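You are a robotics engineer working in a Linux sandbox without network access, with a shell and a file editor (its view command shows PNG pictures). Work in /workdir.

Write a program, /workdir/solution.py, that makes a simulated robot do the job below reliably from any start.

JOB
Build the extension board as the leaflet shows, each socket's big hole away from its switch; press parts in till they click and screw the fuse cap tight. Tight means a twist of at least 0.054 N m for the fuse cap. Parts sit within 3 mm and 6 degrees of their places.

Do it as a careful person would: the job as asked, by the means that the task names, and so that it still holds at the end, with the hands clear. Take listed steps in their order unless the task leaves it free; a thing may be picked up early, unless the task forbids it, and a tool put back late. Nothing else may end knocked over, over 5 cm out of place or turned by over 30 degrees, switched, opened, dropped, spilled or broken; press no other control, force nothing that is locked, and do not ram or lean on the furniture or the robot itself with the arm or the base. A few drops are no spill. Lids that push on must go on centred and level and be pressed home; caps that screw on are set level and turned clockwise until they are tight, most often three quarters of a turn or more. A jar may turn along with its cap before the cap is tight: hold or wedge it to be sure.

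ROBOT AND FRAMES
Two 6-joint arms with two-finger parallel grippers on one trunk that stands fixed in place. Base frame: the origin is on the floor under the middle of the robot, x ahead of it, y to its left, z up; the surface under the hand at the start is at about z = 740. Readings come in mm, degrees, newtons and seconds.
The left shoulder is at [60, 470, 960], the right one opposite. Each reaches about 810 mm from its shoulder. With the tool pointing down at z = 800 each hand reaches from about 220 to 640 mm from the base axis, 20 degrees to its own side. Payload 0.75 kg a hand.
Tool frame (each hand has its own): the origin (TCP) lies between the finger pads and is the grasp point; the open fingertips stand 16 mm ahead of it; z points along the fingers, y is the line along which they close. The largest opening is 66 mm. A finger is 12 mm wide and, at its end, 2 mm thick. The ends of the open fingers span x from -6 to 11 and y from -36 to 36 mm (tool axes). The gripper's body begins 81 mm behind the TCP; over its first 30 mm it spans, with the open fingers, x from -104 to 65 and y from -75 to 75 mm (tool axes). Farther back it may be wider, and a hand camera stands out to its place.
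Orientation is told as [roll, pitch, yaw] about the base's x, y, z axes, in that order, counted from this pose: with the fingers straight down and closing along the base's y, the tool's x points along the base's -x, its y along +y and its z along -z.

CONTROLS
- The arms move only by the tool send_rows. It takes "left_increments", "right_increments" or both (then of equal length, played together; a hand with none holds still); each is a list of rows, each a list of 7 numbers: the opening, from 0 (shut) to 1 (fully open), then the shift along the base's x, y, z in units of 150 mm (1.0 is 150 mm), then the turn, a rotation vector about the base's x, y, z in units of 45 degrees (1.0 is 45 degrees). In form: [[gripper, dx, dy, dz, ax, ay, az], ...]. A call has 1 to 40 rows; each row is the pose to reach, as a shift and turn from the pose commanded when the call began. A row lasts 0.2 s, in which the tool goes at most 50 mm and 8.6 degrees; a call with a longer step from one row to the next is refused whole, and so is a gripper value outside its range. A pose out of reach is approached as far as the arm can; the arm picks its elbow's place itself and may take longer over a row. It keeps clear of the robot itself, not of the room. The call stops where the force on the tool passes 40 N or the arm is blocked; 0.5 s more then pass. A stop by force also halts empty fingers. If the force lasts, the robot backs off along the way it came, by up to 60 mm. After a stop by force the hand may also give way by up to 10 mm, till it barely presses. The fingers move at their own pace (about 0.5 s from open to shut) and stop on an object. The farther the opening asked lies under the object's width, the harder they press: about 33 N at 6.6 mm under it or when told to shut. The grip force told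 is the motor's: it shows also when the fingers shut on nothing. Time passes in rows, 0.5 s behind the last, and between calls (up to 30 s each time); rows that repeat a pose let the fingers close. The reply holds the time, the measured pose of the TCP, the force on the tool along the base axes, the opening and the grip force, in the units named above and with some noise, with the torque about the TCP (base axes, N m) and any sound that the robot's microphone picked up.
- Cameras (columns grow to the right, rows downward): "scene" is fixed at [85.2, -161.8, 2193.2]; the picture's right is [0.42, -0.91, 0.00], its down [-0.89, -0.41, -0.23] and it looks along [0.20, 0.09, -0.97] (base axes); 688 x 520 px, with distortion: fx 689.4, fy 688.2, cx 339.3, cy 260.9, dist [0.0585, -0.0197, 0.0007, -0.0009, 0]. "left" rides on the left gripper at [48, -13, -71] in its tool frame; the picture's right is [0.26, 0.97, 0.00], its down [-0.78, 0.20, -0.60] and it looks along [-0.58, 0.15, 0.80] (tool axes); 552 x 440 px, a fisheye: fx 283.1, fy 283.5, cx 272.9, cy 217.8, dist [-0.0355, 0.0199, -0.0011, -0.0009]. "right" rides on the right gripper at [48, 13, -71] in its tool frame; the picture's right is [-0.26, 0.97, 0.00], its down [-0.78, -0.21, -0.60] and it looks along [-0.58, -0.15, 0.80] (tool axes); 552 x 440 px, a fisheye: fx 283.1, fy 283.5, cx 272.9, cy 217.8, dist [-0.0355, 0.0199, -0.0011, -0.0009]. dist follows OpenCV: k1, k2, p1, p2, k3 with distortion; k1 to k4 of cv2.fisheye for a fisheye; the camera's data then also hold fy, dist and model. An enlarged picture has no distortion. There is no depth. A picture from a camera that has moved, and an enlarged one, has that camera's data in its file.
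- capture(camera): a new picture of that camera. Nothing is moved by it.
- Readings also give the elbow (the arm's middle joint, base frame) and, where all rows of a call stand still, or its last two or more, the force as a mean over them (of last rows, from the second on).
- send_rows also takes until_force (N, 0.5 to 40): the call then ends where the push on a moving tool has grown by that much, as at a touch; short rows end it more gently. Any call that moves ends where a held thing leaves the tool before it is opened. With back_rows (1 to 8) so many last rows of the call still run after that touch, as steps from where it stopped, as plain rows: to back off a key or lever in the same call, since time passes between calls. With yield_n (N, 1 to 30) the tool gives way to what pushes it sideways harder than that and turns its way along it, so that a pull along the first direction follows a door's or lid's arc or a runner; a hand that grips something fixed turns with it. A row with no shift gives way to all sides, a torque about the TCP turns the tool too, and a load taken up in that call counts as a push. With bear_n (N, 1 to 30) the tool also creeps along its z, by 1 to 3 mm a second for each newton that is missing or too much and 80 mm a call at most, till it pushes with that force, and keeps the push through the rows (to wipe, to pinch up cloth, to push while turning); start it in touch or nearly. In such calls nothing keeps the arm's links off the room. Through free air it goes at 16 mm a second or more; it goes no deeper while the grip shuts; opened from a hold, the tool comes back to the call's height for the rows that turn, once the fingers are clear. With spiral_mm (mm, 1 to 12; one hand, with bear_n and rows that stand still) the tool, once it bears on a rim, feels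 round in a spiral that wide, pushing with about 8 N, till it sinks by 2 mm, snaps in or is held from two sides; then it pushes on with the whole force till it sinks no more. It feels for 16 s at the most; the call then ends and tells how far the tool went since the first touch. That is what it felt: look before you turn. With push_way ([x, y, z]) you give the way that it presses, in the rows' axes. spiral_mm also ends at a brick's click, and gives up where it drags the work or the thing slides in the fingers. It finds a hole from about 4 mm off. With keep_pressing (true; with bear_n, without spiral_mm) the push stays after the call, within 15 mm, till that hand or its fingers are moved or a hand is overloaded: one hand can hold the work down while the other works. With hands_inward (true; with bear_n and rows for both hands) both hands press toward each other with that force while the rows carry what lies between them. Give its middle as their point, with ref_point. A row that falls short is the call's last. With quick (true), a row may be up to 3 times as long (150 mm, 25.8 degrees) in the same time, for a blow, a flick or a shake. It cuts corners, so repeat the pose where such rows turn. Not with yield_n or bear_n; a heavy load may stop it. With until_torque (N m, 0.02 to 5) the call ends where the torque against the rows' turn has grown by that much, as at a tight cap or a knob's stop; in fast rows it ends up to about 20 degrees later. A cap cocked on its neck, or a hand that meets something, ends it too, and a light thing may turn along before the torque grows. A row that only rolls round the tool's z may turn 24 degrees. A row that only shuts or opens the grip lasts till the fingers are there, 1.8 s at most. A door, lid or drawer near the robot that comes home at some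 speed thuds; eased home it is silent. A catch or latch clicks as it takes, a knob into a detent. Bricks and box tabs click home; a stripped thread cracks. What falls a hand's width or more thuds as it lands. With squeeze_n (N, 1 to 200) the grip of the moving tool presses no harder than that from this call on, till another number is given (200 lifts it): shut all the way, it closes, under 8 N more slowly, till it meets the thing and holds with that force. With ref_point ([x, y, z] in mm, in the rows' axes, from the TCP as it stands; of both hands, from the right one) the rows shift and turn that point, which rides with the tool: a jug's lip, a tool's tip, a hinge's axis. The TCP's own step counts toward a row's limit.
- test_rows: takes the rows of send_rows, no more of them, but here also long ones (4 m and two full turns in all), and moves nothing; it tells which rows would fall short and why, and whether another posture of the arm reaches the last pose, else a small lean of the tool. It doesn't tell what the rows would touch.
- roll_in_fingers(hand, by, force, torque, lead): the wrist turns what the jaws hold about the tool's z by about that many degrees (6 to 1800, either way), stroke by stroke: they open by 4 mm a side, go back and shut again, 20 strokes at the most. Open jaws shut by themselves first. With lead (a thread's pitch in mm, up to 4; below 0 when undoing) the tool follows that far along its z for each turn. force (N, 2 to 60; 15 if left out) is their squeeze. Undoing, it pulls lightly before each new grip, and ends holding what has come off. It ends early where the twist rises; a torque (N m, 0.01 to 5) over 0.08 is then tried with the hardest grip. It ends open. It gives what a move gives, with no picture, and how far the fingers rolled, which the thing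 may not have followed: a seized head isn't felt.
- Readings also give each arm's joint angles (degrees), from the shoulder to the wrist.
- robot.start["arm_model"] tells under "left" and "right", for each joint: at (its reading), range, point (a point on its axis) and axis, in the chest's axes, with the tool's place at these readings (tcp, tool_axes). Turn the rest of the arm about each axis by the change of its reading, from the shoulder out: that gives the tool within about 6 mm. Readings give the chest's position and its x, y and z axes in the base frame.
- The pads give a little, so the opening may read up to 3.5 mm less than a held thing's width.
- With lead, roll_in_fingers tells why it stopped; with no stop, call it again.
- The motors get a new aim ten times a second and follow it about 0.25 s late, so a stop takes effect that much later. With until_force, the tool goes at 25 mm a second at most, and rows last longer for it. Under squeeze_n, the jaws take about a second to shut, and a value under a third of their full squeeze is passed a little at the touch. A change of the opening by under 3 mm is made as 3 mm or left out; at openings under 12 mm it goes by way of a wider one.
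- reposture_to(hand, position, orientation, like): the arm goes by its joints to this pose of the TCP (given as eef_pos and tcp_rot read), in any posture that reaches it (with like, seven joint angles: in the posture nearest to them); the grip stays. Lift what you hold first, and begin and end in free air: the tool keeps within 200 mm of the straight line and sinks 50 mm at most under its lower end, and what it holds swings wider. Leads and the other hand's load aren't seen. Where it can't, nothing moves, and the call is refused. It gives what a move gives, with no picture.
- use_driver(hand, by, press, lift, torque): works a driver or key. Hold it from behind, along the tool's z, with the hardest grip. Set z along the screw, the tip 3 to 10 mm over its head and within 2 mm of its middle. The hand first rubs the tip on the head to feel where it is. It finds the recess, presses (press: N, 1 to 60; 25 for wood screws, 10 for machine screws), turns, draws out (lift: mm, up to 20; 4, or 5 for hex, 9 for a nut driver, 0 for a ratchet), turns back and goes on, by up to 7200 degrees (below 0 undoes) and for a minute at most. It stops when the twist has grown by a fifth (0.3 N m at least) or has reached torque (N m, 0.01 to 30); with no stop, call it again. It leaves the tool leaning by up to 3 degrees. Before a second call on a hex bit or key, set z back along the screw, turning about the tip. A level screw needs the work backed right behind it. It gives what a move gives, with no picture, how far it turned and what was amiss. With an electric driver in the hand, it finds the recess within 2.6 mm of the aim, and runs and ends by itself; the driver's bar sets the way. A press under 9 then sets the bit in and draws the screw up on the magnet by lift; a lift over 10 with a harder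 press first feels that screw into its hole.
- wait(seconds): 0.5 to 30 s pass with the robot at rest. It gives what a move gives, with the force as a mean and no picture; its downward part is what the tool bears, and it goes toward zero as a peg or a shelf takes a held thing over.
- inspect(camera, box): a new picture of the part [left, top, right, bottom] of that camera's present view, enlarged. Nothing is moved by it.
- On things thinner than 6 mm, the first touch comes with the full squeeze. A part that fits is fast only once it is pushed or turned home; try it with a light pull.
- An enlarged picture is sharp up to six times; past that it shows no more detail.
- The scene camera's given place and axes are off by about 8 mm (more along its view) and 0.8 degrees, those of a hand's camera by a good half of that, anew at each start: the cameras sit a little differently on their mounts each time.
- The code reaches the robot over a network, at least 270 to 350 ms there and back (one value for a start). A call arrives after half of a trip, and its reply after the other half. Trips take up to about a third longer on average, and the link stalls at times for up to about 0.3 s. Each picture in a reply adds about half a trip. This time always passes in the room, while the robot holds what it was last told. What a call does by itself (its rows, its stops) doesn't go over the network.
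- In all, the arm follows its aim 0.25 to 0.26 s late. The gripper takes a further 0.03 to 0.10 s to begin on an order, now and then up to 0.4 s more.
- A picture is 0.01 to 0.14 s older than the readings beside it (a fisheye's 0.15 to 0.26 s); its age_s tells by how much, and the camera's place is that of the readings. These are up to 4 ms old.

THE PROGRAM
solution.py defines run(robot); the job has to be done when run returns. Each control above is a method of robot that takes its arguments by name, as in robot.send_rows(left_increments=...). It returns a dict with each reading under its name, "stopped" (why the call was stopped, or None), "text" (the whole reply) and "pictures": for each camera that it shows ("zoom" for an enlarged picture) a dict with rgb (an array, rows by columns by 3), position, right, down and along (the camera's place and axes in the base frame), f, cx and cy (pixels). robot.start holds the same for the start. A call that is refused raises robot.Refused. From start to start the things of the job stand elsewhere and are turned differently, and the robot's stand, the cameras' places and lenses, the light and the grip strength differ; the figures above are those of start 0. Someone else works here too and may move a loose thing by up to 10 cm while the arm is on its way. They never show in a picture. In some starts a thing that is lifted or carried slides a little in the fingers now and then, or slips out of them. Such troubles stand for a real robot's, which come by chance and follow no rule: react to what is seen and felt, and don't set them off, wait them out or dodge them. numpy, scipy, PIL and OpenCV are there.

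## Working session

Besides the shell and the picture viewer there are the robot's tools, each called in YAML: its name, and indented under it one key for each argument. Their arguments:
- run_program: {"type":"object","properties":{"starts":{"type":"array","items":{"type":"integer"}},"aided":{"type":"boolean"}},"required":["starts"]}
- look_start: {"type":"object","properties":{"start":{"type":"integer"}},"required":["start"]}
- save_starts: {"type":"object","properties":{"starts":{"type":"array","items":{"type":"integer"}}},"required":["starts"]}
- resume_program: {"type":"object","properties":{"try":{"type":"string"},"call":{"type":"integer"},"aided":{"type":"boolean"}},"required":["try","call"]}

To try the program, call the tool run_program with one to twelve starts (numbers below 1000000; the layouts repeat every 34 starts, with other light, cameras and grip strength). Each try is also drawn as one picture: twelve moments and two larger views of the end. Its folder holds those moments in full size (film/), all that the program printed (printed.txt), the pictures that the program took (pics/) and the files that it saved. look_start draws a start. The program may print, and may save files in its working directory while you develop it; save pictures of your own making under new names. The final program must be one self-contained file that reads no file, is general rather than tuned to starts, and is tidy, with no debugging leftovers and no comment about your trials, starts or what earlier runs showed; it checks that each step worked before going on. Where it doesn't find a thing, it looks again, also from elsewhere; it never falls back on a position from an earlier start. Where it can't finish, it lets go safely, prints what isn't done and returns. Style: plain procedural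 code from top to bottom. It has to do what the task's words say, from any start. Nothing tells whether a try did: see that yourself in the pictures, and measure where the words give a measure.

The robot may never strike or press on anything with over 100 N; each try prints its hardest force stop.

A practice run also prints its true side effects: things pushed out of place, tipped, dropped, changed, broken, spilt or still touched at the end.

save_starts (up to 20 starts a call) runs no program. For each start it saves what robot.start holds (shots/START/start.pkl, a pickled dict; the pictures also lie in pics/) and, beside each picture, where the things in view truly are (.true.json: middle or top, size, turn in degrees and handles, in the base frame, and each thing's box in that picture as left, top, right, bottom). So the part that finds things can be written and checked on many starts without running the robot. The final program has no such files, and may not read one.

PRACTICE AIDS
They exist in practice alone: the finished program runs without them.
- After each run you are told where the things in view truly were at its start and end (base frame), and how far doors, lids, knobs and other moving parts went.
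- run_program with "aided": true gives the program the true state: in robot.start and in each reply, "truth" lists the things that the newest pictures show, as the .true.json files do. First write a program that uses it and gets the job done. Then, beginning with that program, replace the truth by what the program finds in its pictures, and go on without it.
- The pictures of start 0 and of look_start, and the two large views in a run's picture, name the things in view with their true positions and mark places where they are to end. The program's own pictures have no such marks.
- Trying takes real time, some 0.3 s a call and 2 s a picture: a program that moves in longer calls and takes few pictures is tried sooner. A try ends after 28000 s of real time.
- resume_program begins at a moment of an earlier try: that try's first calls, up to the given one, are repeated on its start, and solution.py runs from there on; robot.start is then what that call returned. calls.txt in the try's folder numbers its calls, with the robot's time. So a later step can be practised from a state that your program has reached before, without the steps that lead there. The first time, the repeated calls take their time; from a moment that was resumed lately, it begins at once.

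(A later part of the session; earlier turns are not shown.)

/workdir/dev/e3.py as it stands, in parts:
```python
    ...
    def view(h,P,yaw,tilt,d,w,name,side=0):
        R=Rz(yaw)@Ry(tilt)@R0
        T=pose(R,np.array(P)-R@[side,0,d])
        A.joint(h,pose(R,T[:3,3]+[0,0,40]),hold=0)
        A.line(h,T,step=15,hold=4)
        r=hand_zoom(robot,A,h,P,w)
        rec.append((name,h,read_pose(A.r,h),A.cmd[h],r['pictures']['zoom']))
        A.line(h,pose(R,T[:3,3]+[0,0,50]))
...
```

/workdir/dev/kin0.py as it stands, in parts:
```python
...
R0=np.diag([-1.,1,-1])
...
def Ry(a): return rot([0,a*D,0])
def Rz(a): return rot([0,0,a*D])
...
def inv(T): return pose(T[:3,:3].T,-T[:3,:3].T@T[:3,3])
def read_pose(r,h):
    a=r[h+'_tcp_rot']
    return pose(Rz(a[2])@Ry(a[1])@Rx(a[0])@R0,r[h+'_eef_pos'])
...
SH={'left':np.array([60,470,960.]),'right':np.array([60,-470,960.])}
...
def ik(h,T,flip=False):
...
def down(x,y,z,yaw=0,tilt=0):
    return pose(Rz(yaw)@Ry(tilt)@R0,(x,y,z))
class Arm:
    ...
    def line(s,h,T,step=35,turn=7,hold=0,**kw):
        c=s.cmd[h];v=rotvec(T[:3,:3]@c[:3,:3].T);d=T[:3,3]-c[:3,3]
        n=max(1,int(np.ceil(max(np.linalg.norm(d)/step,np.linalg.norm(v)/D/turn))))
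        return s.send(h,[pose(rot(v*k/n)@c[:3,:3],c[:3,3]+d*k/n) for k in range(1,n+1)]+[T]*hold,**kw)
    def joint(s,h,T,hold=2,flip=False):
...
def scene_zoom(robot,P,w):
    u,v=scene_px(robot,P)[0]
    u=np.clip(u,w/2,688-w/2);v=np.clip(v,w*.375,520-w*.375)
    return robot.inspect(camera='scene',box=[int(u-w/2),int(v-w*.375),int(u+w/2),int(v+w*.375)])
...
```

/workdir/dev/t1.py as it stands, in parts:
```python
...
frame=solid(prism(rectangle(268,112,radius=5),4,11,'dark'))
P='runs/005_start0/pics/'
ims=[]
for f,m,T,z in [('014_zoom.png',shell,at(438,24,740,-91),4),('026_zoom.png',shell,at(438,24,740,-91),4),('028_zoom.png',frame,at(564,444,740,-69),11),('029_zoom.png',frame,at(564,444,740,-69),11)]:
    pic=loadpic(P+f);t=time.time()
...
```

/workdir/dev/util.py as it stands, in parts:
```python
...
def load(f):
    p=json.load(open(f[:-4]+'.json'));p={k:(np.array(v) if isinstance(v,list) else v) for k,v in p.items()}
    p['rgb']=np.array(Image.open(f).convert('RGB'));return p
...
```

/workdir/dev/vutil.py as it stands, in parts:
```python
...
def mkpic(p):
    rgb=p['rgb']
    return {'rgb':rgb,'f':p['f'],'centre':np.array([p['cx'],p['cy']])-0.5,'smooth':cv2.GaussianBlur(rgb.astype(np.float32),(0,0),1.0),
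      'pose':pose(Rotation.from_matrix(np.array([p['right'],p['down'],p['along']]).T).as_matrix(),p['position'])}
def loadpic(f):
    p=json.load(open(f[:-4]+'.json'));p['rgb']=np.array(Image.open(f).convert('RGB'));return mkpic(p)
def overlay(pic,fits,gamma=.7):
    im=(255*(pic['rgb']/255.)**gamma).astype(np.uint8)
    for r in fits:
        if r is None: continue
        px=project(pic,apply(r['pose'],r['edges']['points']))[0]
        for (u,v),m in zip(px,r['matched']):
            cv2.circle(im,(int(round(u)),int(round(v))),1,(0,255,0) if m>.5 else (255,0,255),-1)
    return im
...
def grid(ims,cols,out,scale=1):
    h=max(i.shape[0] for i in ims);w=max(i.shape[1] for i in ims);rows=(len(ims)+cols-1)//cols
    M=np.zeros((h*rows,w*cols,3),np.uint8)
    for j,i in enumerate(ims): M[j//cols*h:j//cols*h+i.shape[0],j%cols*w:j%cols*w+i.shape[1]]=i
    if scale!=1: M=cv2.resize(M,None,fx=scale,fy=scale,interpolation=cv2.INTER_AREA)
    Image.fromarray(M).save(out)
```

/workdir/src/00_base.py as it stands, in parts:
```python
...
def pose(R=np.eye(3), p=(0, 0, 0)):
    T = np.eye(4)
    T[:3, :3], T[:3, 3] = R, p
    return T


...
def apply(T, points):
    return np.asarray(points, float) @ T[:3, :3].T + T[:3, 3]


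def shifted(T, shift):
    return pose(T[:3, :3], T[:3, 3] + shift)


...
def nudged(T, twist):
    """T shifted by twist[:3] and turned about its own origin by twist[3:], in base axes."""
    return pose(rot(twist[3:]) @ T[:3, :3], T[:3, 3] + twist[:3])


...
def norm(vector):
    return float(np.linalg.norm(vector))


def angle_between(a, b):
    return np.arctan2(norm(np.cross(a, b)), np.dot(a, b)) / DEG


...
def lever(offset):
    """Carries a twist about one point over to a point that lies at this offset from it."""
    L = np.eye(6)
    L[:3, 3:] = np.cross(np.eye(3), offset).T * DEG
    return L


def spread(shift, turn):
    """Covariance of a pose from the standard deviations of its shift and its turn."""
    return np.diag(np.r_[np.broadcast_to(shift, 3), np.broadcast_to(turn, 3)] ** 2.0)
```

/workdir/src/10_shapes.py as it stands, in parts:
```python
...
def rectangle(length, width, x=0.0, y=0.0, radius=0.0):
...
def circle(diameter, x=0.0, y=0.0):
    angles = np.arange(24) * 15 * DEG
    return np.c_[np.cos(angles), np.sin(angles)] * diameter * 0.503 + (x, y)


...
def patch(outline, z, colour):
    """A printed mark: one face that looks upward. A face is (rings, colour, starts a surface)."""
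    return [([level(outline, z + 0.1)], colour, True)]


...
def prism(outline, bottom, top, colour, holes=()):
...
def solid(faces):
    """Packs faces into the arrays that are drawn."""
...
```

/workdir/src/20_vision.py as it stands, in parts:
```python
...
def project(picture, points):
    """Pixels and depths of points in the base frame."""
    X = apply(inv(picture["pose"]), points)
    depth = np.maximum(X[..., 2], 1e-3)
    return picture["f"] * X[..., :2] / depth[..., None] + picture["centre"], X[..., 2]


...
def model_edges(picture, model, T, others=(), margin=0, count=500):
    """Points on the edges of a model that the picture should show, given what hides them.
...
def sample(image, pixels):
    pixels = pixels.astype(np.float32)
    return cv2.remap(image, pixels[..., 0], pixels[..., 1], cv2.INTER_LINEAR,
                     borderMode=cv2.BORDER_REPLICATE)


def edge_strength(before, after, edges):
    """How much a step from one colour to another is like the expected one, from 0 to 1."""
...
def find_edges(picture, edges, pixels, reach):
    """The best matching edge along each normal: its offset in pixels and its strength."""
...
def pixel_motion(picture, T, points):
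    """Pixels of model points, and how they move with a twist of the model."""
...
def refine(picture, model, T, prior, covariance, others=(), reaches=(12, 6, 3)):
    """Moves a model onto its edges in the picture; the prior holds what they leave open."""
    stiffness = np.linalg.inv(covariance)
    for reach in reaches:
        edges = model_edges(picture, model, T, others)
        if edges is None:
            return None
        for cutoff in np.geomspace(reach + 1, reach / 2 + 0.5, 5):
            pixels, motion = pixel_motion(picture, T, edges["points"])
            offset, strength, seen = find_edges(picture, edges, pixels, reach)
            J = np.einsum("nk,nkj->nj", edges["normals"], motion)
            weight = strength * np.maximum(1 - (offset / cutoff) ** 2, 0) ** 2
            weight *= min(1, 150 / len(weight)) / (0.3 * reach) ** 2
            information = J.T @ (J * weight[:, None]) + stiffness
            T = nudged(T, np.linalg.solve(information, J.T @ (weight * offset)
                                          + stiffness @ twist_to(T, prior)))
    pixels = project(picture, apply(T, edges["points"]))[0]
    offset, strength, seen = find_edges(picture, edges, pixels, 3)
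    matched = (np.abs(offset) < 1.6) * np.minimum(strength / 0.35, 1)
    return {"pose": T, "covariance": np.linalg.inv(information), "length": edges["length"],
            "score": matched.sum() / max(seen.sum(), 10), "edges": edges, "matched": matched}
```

View /workdir/v/a.png

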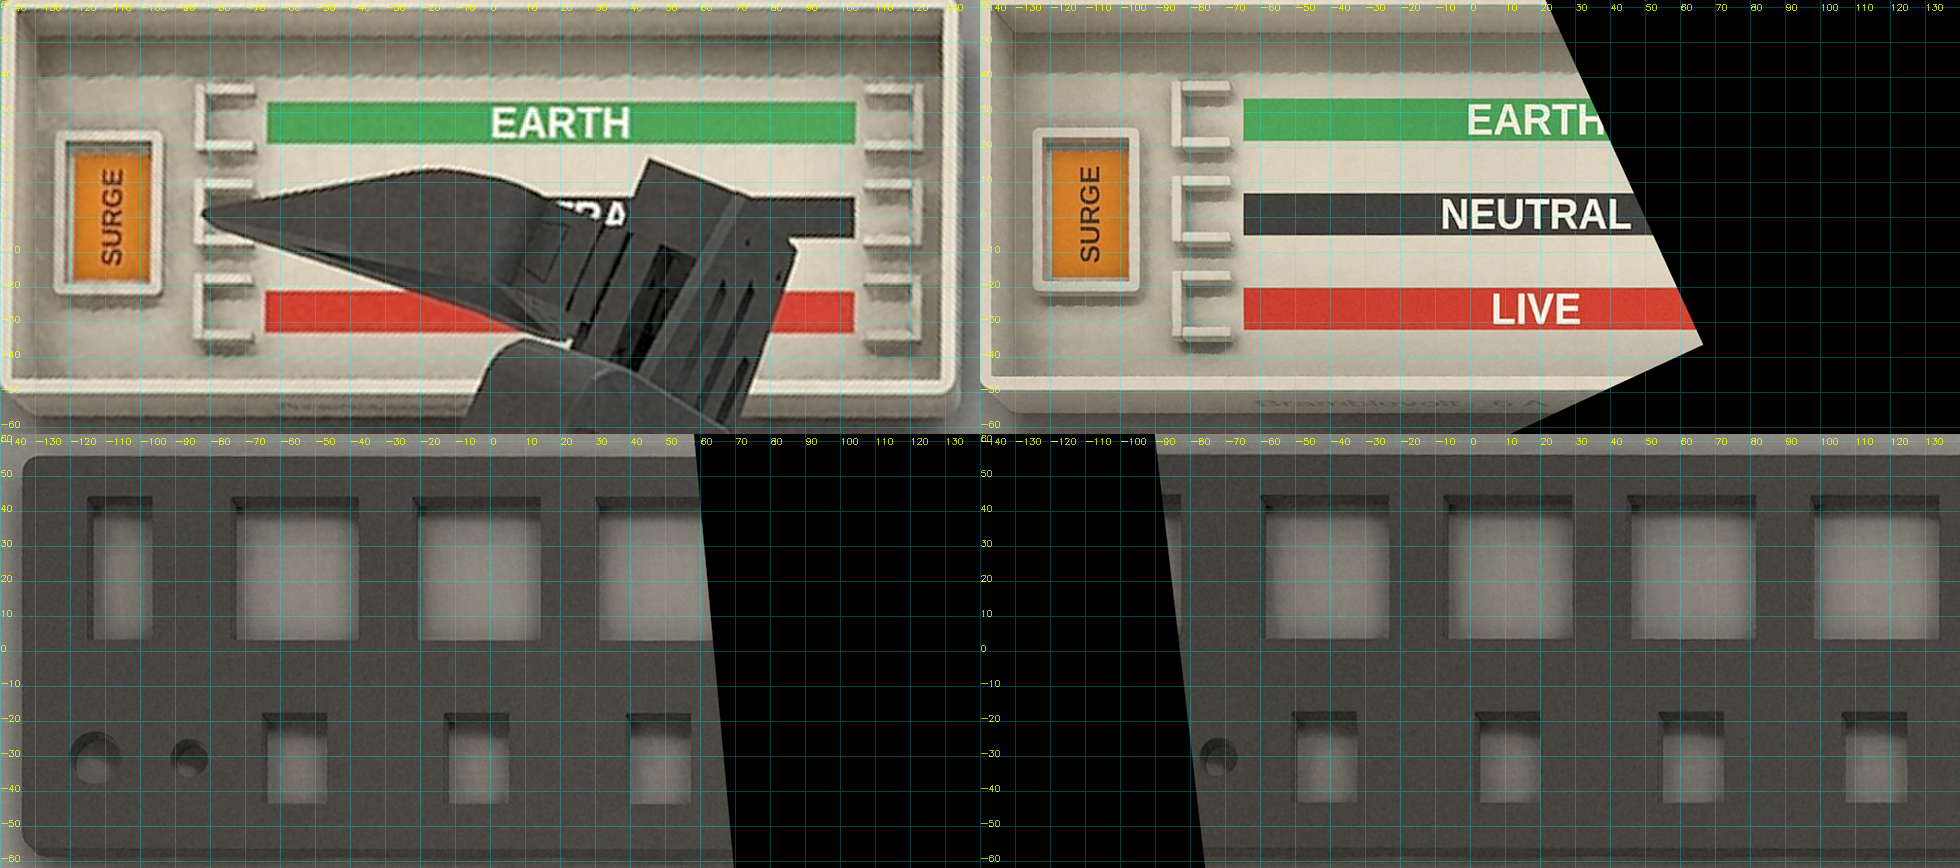

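```bash
cd /workdir; cat >> src/20_vision.py <<'EOF'
def rough_poses(picture, model, prior, covariance, others=(), count=3):
    """Tries many poses out of the prior's spread and gives the few that match best."""
    edges = model_edges(picture, model, prior, others, margin=40, count=120)
    if edges is None:
        return []
    pixels, motion = pixel_motion(picture, prior, edges["points"])
    J = np.einsum("nk,nkj->nj", edges["normals"], motion)
    root = np.linalg.cholesky(covariance)
    _, sizes, axes = np.linalg.svd(J @ root / np.sqrt(len(J)), full_matrices=False)
    basis = root @ axes.T
    rng = np.random.default_rng(0)
    blur = float(np.clip(np.prod(np.maximum(sizes[:3], 3)) ** (1 / 3) / 2.5, 2.5, 12))
    tries = rng.normal(size=(2000, 6)) * np.where(sizes > blur, 1.25, 0.5)
    height, width = picture["rgb"].shape[:2]
    for _ in range(3):
        moved = pixels[:, None] + np.einsum("nkj,hj->nhk", motion @ basis, tries)
        side = edges["normals"][:, None] * blur
        strength = edge_strength(sample(picture["smooth"], moved - side),
                                 sample(picture["smooth"], moved + side), edges)[0]
        seen = ((moved > 0) & (moved < (width, height))).all(2)
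        merit = np.where(seen, strength, 0.2).mean(0) - 0.003 * (tries ** 2).sum(1)
        ranked = tries[np.argsort(-merit)]
        best = []
        while len(best) < 6 and len(ranked):
            best.append(ranked[0])
            ranked = ranked[np.linalg.norm((ranked - ranked[0]) * sizes, axis=1) > 1.5 * blur]
        jitter = rng.normal(size=(600, 6)) * np.minimum(0.7 * blur / (sizes + 1e-6), 0.7)
        jitter[:len(best)] = 0
        tries = np.resize(best, (600, 6)) + jitter
        blur = max(0.55 * blur, 2.0)
    return [nudged(prior, basis @ z) for z in best[:count]]


def locate(picture, model, prior, covariance, others=(), good=0.8):
    """The pose of a model in a picture, near the prior; None if it is not in view."""
    fits = []
    for T in rough_poses(picture, model, prior, covariance, others):
        fit = refine(picture, model, T, prior, covariance, others)
        if fit:
            fits.append(fit)
            if fit["score"] > good:
                break
    return max(fits, key=lambda fit: fit["score"], default=None)


EOF
cat > dev/bundle.py <<'EOF'
exec(open('dev/vutil.py').read())
def segs(model):
    a=[];b=[]
    for rings in model['rings']:
        for s in rings:
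            i=np.arange(s.start,s.stop);a.append(i);b.append(np.roll(i,-1))
    return np.concatenate(a),np.concatenate(b)
def bundle(build,par,free,views,rounds=(8,5,3,3,3),sig=2.0,out=None,cols=4,scale=.8,cov=None):
    """views: list of [pic, T, others]"""
    par=dict(par);p0=dict(par)
    for reach in rounds:
        m=solid(build(par));a,b=segs(m);V=m['points']
        dV=[]
        for k in free:
            q=dict(par);q[k]+=0.01;dV.append((solid(build(q))['points']-V)/0.01)
        dV=np.array(dV);n=len(free)
        H=np.eye(n)/sig**2;g=np.array([(p0[k]-par[k]) for k in free])/sig**2;fits=[]
        for v in views:
            pic,T,others=v[:3];C=v[3] if len(v)>3 else spread(20,5)
            r=refine(pic,m,T,T,C,others,reaches=(reach,));v[1]=T=r['pose'];fits.append(r)
            e=model_edges(pic,m,T,others,count=2000);X=e['points']
            d=V[b]-V[a];t=np.clip(np.einsum('nsk,sk->ns',X[:,None]-V[a],d)/((d*d).sum(1)+1e-9),0,1)
            dist=np.linalg.norm(V[a]+t[...,None]*d-X[:,None],axis=2);s=dist.argmin(1);t=t[np.arange(len(s)),s]
            X=V[a[s]]+t[:,None]*d[s]
            px,mo=pixel_motion(pic,T,X);off,st,seen=find_edges(pic,e,px,reach)
            J=np.einsum('nk,nkj->nj',e['normals'],mo)
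            dX=dV[:,a[s]]*(1-t)[:,None]+dV[:,b[s]]*t[:,None]
            K=np.einsum('nj,pnj->np',J[:,:3],dX@T[:3,:3].T)
            w=st*np.maximum(1-(off/(reach+.5))**2,0)**2*.3
            A=J.T@(J*w[:,None])+np.linalg.inv(C);B=K.T@(J*w[:,None])
            H+=K.T@(K*w[:,None])-B@np.linalg.solve(A,B.T);g+=K.T@(w*off)-B@np.linalg.solve(A,J.T@(w*off))
        dp=np.linalg.solve(H,g)
        for k,x in zip(free,dp): par[k]+=x
    sd=np.sqrt(np.diag(np.linalg.inv(H)))
    print(' '.join(f'{k}={par[k]:.2f}({s:.2f})' for k,s in zip(free,sd)))
    print('scores',[round(r['score'],2) for r in fits])
    if out: grid([overlay(v[0],[r]) for v,r in zip(views,fits)],cols,out,scale)
    return par,fits
def hand_cov(pic,T,shift=6,turn=3,own=spread(1,1)):
    L=lever(T[:3,3]-pic['pose'][:3,3]);return L@spread(shift,turn)@L.T+own
def handview(i,m,Ts,own=spread(3,2),rec=[]):
    if not rec: rec+=pickle.load(open('runs/006_start0/rec.pkl','rb'))
    pic=mkpic(rec[i][4])
    if not isinstance(Ts,list): Ts=[Ts]
    fs=[locate(pic,m,T,hand_cov(pic,T,own=own)) for T in Ts]
    r=max([f for f in fs if f],key=lambda f:f['score'])
    return [pic,r['pose'],()]
def sceneview(f,m,Ts,own=spread(3,2)):
    pic=loadpic(f)
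    if not isinstance(Ts,list): Ts=[Ts]
    Ts=[shifted(T,(12,-12,0)) for T in Ts]
    fs=[locate(pic,m,T,spread((8,8,8),(1,1,2))+own) for T in Ts]
    r=max([f for f in fs if f],key=lambda f:f['score'])
    return [pic,r['pose'],(),spread(5,.5)]
EOF
cat > dev/g1.py <<'EOF'
exec(open('dev/bundle.py').read())
def shell(p):
    f=prism(rectangle(268,112,radius=p['r']),0,p['H'],'ivory',[rectangle(p['il'],p['iw'])])+prism(rectangle(p['il']+.5,p['iw']+.5),0.5,p['fl'],'ivory')
    for k,c in zip((1,0,-1),('green','dark','red')):
        y=k*p['pitch']
        f+=patch(rectangle(p['sl'],p['sw'],p['rx'],y),p['fl'],c)
        for s in (1,-1):
            f+=prism(rectangle(p['et'],p['ew'],p['rx']+s*p['ex'],y),p['fl'],p['eh'],'ivory')
            for t in (1,-1):
                f+=prism(rectangle(p['cl'],p['ct'],p['rx']+s*p['cx'],y+t*p['cy']),p['fl'],p['ch'],'ivory')
    f+=prism(rectangle(p['pol'],p['pow'],p['px']),p['fl'],p['ph'],'ivory',[rectangle(p['pil'],p['piw'],p['px'])])+patch(rectangle(p['ol'],p['ow'],p['px']),p['fl'],'orange')
    return f
par=dict(r=5,H=34,il=260,iw=104,fl=4,pitch=27,sl=168,sw=12,rx=20,et=3,ew=19,ex=102,eh=10,cl=14,ct=3,cx=94.5,cy=8,ch=11,pol=30,pow=46,pil=25,piw=41,px=-109,ph=9,ol=22,ow=36)
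m=solid(shell(par));T=at(438,24,740,-91)
P='runs/005_start0/pics/'
views=[handview(i,m,T) for i in (17,18,19,20,21)]+[sceneview(P+f,m,T) for f in ('014_zoom.png','026_zoom.png','027_zoom.png')]
bundle(shell,par,[k for k in par if k!='H'],views,out='v/a.png',rounds=(5,4,3,3,3,2,2),sig=1)
def frame(p):
    holes=[rectangle(p['cl'],p['cw'],p['cx'],p['y1']),circle(p['fd'],p['fx'],p['y2']),circle(p['ld'],p['lx'],p['y2'])]
    for k in range(4):
        holes+=[rectangle(p['sl'],p['sw'],p['x0']+k*p['pitch'],p['y1']),rectangle(p['wl'],p['ww'],p['x0']+k*p['pitch'],p['y2'])]
    return prism(rectangle(p['L'],p['W'],radius=p['r']),p['b'],p['t'],p['col'],holes)
par=dict(L=268,W=112,r=5,b=5,t=11,cl=19,cw=41,cx=-106,y1=24,y2=-30.5,fd=15,fx=-113,ld=11,lx=-86,sl=37,sw=41,wl=19,ww=26,x0=-56,pitch=52,col='dark')
m=solid(frame(par));T=at(564,444,740,-69)
views=[handview(i,m,T) for i in (27,28,29)]+[sceneview(P+f,m,T) for f in ('028_zoom.png','029_zoom.png')]
bundle(frame,par,[k for k in par if k not in('L','W','t','col')],views,out='v/b.png',cols=3,rounds=(5,4,3,3,3,2,2),sig=1)
EOF
time python3 dev/g1.py
```

```text
r=4.77(0.12) il=260.29(0.08) iw=104.27(0.08) fl=6.11(0.06) pitch=27.03(0.02) sl=167.55(0.13) sw=12.01(0.03) rx=19.87(0.05) et=2.84(0.10) ew=18.52(0.18) ex=101.93(0.06) eh=13.00(0.12) cl=14.14(0.26) ct=2.47(0.10) cx=93.73(0.13) cy=7.97(0.03) ch=12.83(0.11) pol=30.70(0.22) pow=46.47(0.16) pil=24.80(0.09) piw=40.85(0.14) px=-108.09(0.06) ph=12.06(0.11) ol=21.76(0.14) ow=35.78(0.15)
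scores [np.float64(0.72), np.float64(0.72), np.float64(0.75), np.float64(0.71), np.float64(0.8), np.float64(0.75), np.float64(0.84), np.float64(0.81)]
r=4.47(0.19) b=4.11(0.05) cl=18.89(0.15) cw=40.97(0.21) cx=-106.10(0.09) y1=24.06(0.04) y2=-30.16(0.04) fd=14.94(0.17) fx=-113.02(0.14) ld=10.77(0.18) lx=-85.98(0.13) sl=37.00(0.06) sw=41.11(0.07) wl=18.97(0.05) ww=25.90(0.06) x0=-56.03(0.08) pitch=52.07(0.03)
scores [np.float64(0.66), np.float64(0.78), np.float64(0.83), np.float64(0.9), np.float64(0.86)]
real	0m21.039s
user	0m25.625s
sys	0m1.083s
```

View /workdir/v/a.png

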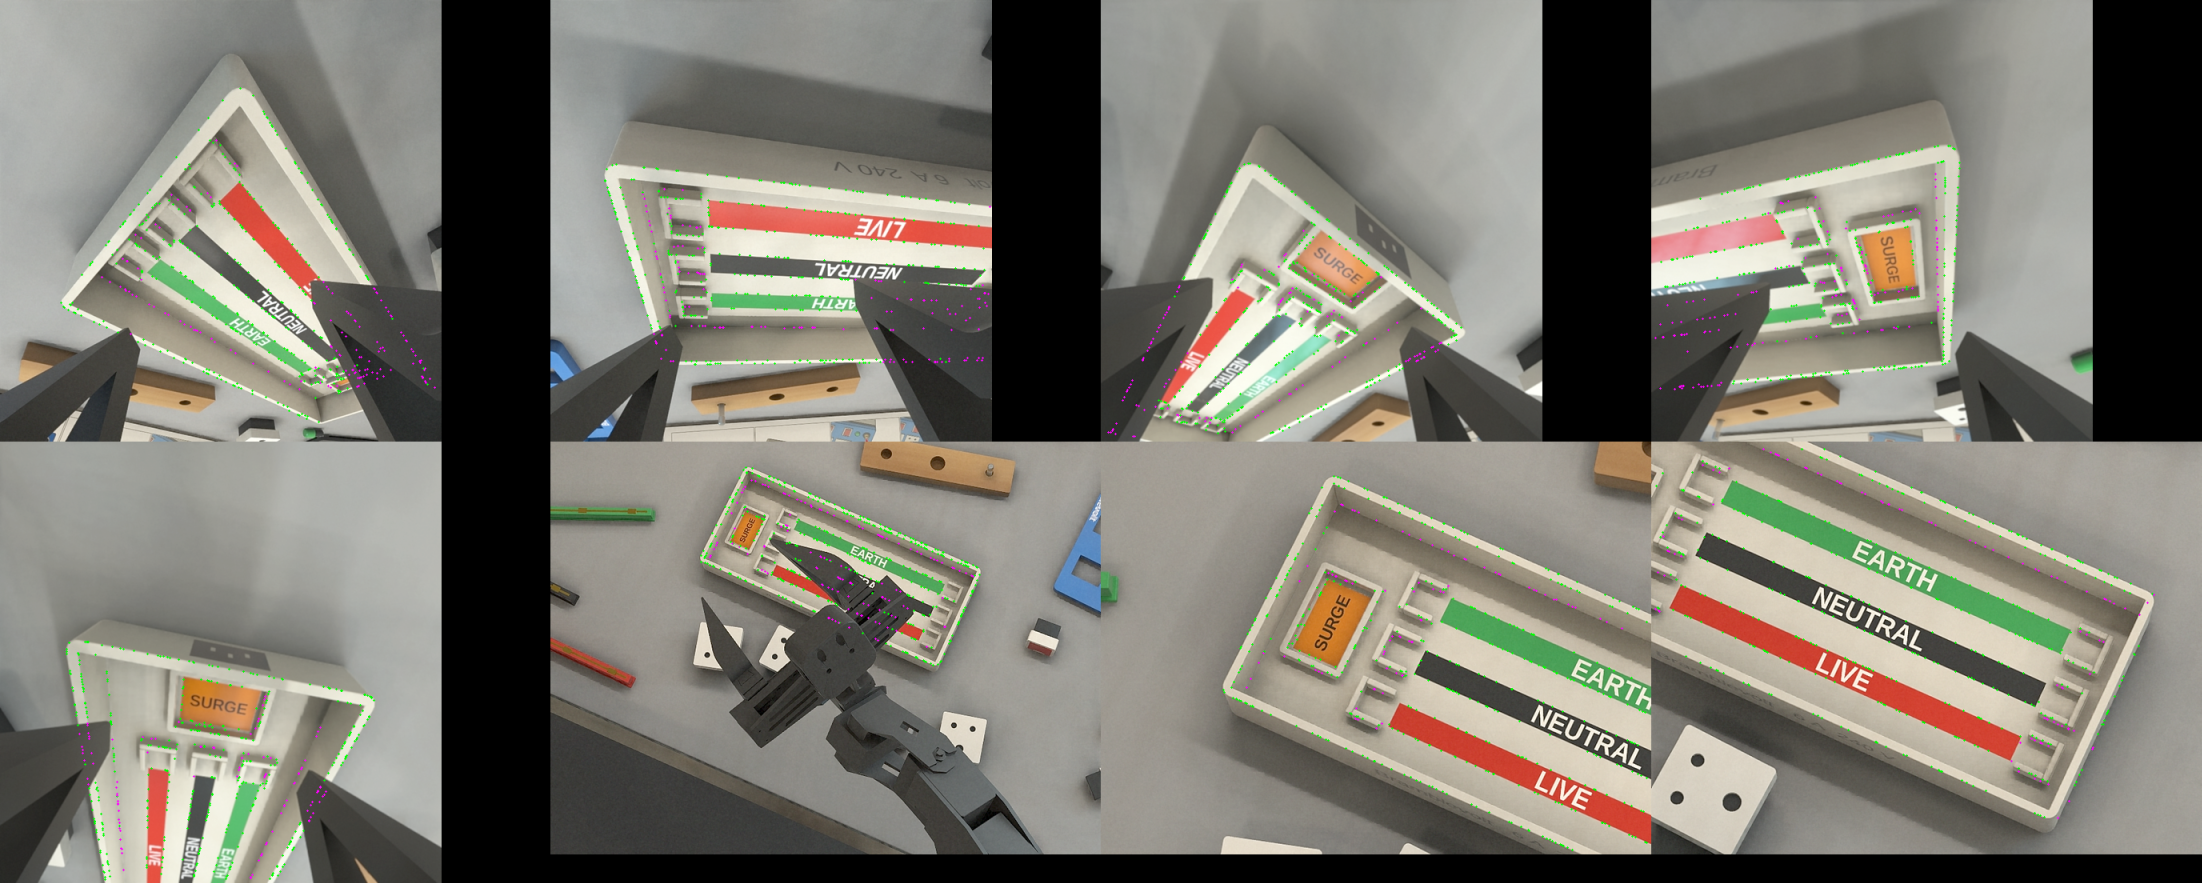

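```bash
cd /workdir; cat > dev/g2.py <<'EOF'
exec(open('dev/bundle.py').read())
P='runs/005_start0/pics/';Q='runs/003_start0/pics/'
def lying(x,y,z,yaws,tilt,h): return [at(x,y,z,a)@pose(ry(tilt))@at(0,0,-h) for a in yaws]
ims=[]
def go(build,par,fixed,views):
    par,fits=bundle(build,par,[k for k in par if k not in fixed],views,rounds=(8,5,4,3,3,2,2),sig=2)
    for v,r in zip(views,fits):
        px=project(v[0],apply(r['pose'],r['edges']['points']))[0];lo=np.maximum(px.min(0)-15,0).astype(int);hi=(px.max(0)+15).astype(int)
        im=overlay(v[0],[r])[lo[1]:hi[1],lo[0]:hi[0]];s=260/max(im.shape[:2]);ims.append(cv2.resize(im,None,fx=s,fy=s,interpolation=cv2.INTER_AREA))
    print('  poses',[(r['pose'][:3,3].round(1).tolist(),round(angle_between(r['pose'][:3,2],UP),1)) for r in fits])
def sw(p): return prism(rectangle(p['bl'],p['bw'],radius=.6),0,p['b'],'dark')+prism(rectangle(22,30,radius=1.2),p['b'],p['t'],'white')+prism(rectangle(p['rl'],p['rw']),p['t'],p['r'],'rocker')
par=dict(bl=18,bw=25,b=16,t=27,rl=17,rw=24,r=28);m=solid(sw(par));Ts=lying(387,-382,751,(-23,157),82,14)
go(sw,par,[],[handview(i,m,Ts) for i in (0,1,2)]+[sceneview(Q+'006_zoom.png',m,Ts)])
def ch(p): return prism(rectangle(p['bl'],p['bw'],radius=.6),0,p['b'],'dark')+prism(rectangle(22,45,radius=1.2),p['b'],p['t'],'grey')
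par=dict(bl=18,bw=40,b=16,t=28);m=solid(ch(par));Ts=lying(303,-91,751,(-168,12),82,14)
go(ch,par,[],[handview(i,m,Ts) for i in (8,9,10)]+[sceneview(P+'035_zoom.png',m,Ts)])
def so(p): return prism(rectangle(p['bl'],p['bw'],radius=.6),0,p['b'],'dark')+prism(rectangle(44,45,radius=p['r']),p['b'],p['t'],'white')+patch(circle(p['D'],0,p['Y']),p['t'],'black')+patch(circle(p['d'],p['x'],p['y']),p['t'],'black')+patch(circle(p['d'],-p['x'],p['y']),p['t'],'black')
par=dict(bl=36,bw=40,b=16,t=28,r=1.9,D=8,Y=11,d=6,x=9.5,y=-11);m=solid(so(par));Ts=at(325,-158,740,103)
go(so,par,[],[handview(i,m,Ts) for i in (11,12)]+[sceneview(P+'035_zoom.png',m,Ts),sceneview(P+'037_zoom.png',m,at(594,174,740,115))])
def ho(p): return prism(circle(14),0,p['b'],'dark')+prism(circle(p['D']),p['b'],p['t'],'dark')+prism(circle(p['n']),p['t'],p['h'],'brass')+patch(circle(p['i']),p['h'],'black')
par=dict(b=16,D=20,t=28,n=12,h=36,i=7);m=solid(ho(par));Ts=lying(415,-290,750,range(0,360,15),85,18)
go(ho,par,[],[handview(i,m,Ts,spread(8,5)) for i in (3,4,5)]+[sceneview(Q+'006_zoom.png',m,Ts,spread(8,5))])
def la(p): return prism(circle(p['d']),0,p['b'],'dark')+prism(circle(14),p['b'],p['t'],'green')
par=dict(b=16,d=10,t=30);m=solid(la(par));Ts=lying(556,267,747,range(0,360,15),90,15)
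go(la,par,[],[handview(i,m,Ts,spread(4,5)) for i in (22,23)]+[sceneview(P+'037_zoom.png',m,Ts,spread(4,5))])
def ca(p): return prism(circle(p['d']),0,p['h'],'dark')
par=dict(d=24,h=22);m=solid(ca(par));Ts=at(475,-350,740)
go(ca,par,[],[handview(i,m,Ts,spread((8,8,1),1)) for i in (6,7)]+[sceneview(Q+'006_zoom.png',m,Ts,spread((8,8,1),1))])
def ra(p): return prism(rectangle(200,12,radius=.8),0,p['f'],'red')+prism(rectangle(p['l'],p['w'],radius=.6),p['f'],p['t'],'red')+patch(rectangle(p['sl'],p['sw']),p['t'],'brass')+sum([prism(rectangle(p['kl'],p['kw'],(k-1.5)*p['pitch']+p['o']),p['t'],16,'brass') for k in range(4)],[])
par=dict(f=3,l=198,w=8,t=15,sl=190,sw=2,kl=9,kw=6,pitch=52,o=0);m=solid(ra(par));Ts=[at(247,272,740,89)]
go(ra,par,[],[handview(i,m,Ts) for i in (24,25,26)])
def co(p):
    holes=[rectangle(p['cl'],p['cw'],-106,24),circle(p['fd'],-113,-30),circle(p['ld'],-86,-30)]
    for k in range(4):
        holes+=[rectangle(p['sl'],p['sw'],-56+k*52,24),rectangle(p['wl'],p['ww'],-56+k*52,-30)]
    return prism(rectangle(p['L'],p['W'],radius=5),0,p['t'],'blue',holes)
par=dict(L=268,W=112,t=8,cl=24,cw=47,fd=22,ld=16,sl=46,sw=47,wl=24,ww=32);m=solid(co(par));Ts=[at(x,y,740,a) for a in (168,175,182) for x,y in ((650,-255),(630,-255))]
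go(co,par,[],[handview(i,m,Ts,spread((10,10,1),(1,1,3))) for i in (15,16)])
def bl(p): return prism(rectangle(p['L'],p['W'],radius=1.5),0,p['H'],'wood',[circle(p['a'],-p['x']),circle(p['b'],0),circle(p['c'],p['x'])])+prism(circle(6,p['x']),4,36,'steel')
par=dict(L=150,W=36,H=16,a=11.5,b=15.5,c=7.5,x=52);m=solid(bl(par));Ts=[at(596,-76,740,a)@at(-52,0,0) for a in (-77,-73,-81)]
go(bl,par,[],[handview(14,m,Ts)]+[sceneview(f,m,Ts) for f in (Q+'007_zoom.png',P+'038_zoom.png')])
grid(ims,8,'v/a.png')
EOF
time python3 dev/g2.py 2>&1 | sed 's/np.float64//g'
```

```text
bl=19.12(0.11) bw=24.59(0.04) b=15.57(0.04) t=27.50(0.04) rl=15.42(0.08) rw=24.30(0.06) r=28.54(0.05)
scores [(0.82), (0.8), (0.8), (0.85)]
  poses [([399.0, -391.5, 741.4], (79.6)), ([400.3, -389.7, 742.8], (78.6)), ([394.3, -390.2, 742.4], (79.2)), ([418.4, -403.6, 717.0], (84.4))]
bl=21.39(0.24) bw=40.25(0.08) b=15.75(0.03) t=28.30(0.06)
scores [(0.92), (0.66), (0.77), (0.83)]
  poses [([295.5, -103.1, 743.8], (75.3)), ([290.5, -99.3, 746.9], (77.6)), ([293.3, -96.7, 741.9], (82.9)), ([289.7, -111.4, 799.0], (84.6))]
bl=35.94(0.09) bw=39.90(0.15) b=15.33(0.10) t=27.26(0.10) r=1.31(0.08) D=8.34(0.07) Y=11.81(0.05) d=5.89(0.06) x=9.50(0.04) y=-10.43(0.05)
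scores [(1.0), (0.99), (1.0), (0.97)]
  poses [([343.5, -171.8, 738.7], (1.0)), ([328.0, -150.2, 738.1], (3.6)), ([335.6, -173.2, 724.3], (2.3)), ([600.0, 164.1, 722.4], (1.3))]
b=15.37(0.06) D=19.65(0.05) t=27.71(0.07) n=12.15(0.05) h=35.78(0.08) i=6.93(0.10)
scores [(0.92), (0.94), (0.78), (0.89)]
  poses [([418.8, -317.2, 743.1], (87.5)), ([414.7, -316.3, 742.8], (87.6)), ([420.3, -311.7, 742.7], (87.4)), ([436.7, -325.0, 720.0], (94.6))]
b=15.70(0.07) d=10.07(0.05) t=29.53(0.13)
scores [(0.86), (0.91), (0.73)]
  poses [([546.8, 273.4, 746.7], (90.6)), ([546.6, 271.1, 746.5], (88.2)), ([563.7, 276.9, 694.9], (89.3))]
d=23.27(0.13) h=23.74(0.16)
scores [(0.83), (0.73), (0.8)]
  poses [([459.5, -361.9, 729.0], (2.0)), ([485.5, -351.3, 739.3], (3.7)), ([482.6, -374.6, 696.2], (5.0))]
f=2.50(0.05) l=196.24(0.12) w=8.29(0.04) t=14.94(0.07) sl=187.61(0.23) sw=2.11(0.04) kl=8.97(0.13) kw=5.70(0.06) pitch=51.74(0.07) o=-0.02(0.09)
scores [(0.69), (0.66), (0.83)]
  poses [([230.6, 263.0, 735.9], (4.5)), ([227.8, 266.1, 730.8], (8.3)), ([266.7, 271.7, 744.7], (1.2))]
L=267.99(0.17) W=111.72(0.12) t=9.95(0.08) cl=22.72(1.06) cw=46.07(0.94) fd=20.51(0.91) ld=14.77(1.02) sl=45.43(0.08) sw=46.45(0.07) wl=23.37(0.08) ww=31.36(0.11)
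scores [(0.93), (0.89)]
  poses [([640.5, -255.2, 725.8], (3.1)), ([642.6, -257.7, 727.9], (2.9))]
L=152.82(0.42) W=35.63(0.10) H=15.72(0.07) a=11.60(0.10) b=15.59(0.09) c=8.29(0.14) x=54.16(0.13)
scores [(0.71), (0.8), (0.8)]
  poses [([588.8, -31.6, 731.6], (3.0)), ([586.1, -34.8, 744.0], (1.4)), ([586.1, -34.8, 744.0], (1.3))]
real	0m49.494s
user	0m48.963s
sys	0m0.688s
```

View /workdir/v/a.png

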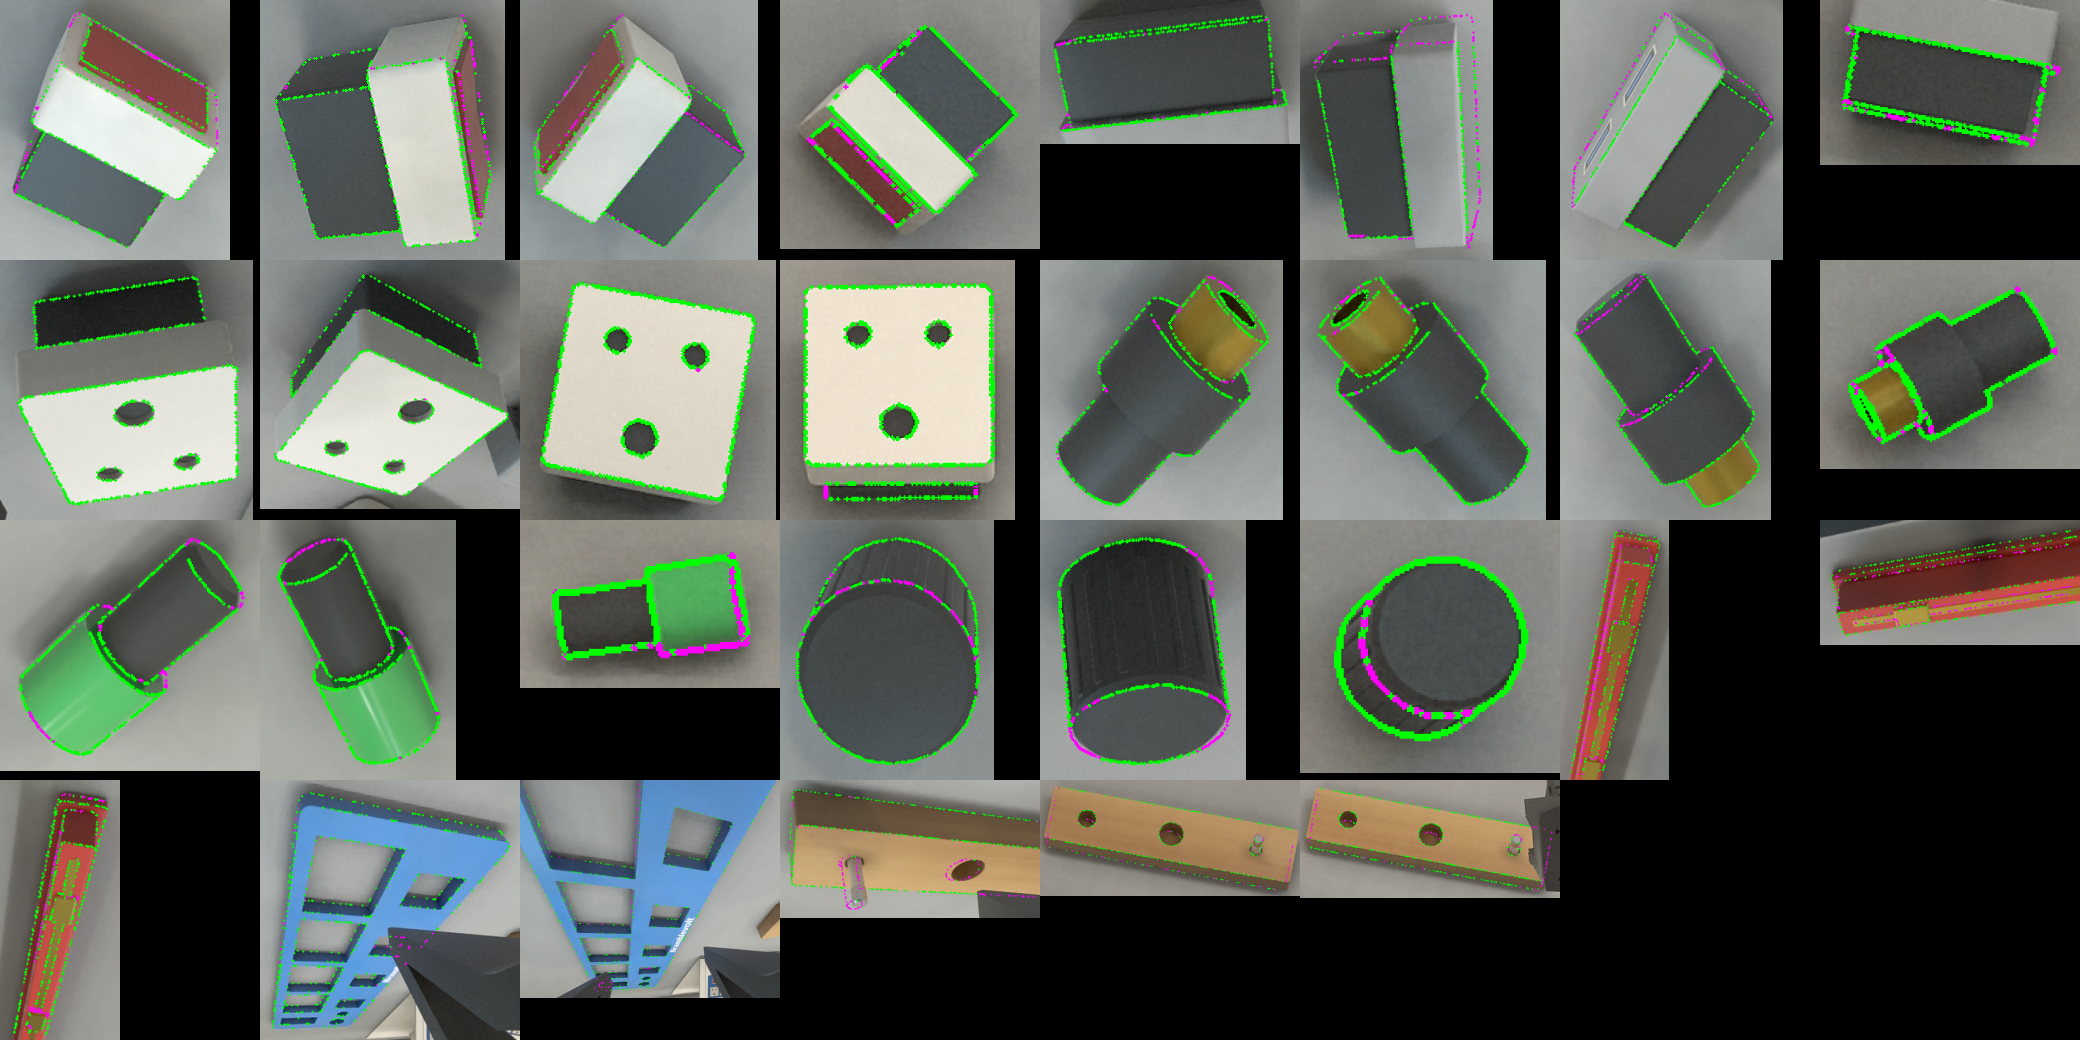

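```bash
cd /workdir; cat > dev/e4.py <<'EOF'
import pickle,time
def run(robot):
    A=Arm(robot);rec=[];rng=np.random.default_rng(1)
    S=[t for t in robot.start['truth'] if t['name']=='board shell'][0];C=np.array(S['centre'])
    def snap(name,h,box):
        r=robot.inspect(camera=h,box=box)
        rec.append((name,h,read_pose(A.r,h),A.cmd[h],r['pictures']['zoom'],A.r[h+'_opening'],S))
    for h,s in (('left',1),('right',-1)):
        A.joint(h,down(330,s*560,1000,s*20))
    for h,s in (('left',1),('right',-1)):
        for g in (1,.7,.4,.15,0):
            A.g[h]=g;A.line(h,A.cmd[h],hold=5)
            snap('finger',h,[110,60,440,330])
        A.g[h]=1
        n=0
        while n<24:
            d=C-SH[h];yaw0=np.degrees(np.arctan2(d[1],d[0]))
            R=Rz(yaw0+rng.uniform(-50,50))@Ry(rng.uniform(-40,0))@Rz(rng.uniform(-100,100))@R0
            P=C+[rng.uniform(-20,20),rng.uniform(-110,110),0]
            T=pose(R,P-R@[0,0,rng.uniform(90,150)])
            q=ik(h,T)
            if q is None or q[4]<20 or q[2]<25 or abs(q[5])>165 or abs(q[3])>100 or q[1]>66 or T[2,3]<850: continue
            n+=1
            A.joint(h,T,hold=3)
            snap('shell',h,[130,0,420,240])
        A.joint(h,down(330,s*560,1000,s*20))
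    r=scene_zoom(robot,C,200)
    rec.append(('scene',None,None,None,r['pictures']['zoom'],0,S))
    pickle.dump(rec,open('rec.pkl','wb'))
    pickle.dump(A.log,open('log.pkl','wb'))
EOF
cat dev/kin0.py dev/e4.py > solution.py
```

```text
(no output)
```

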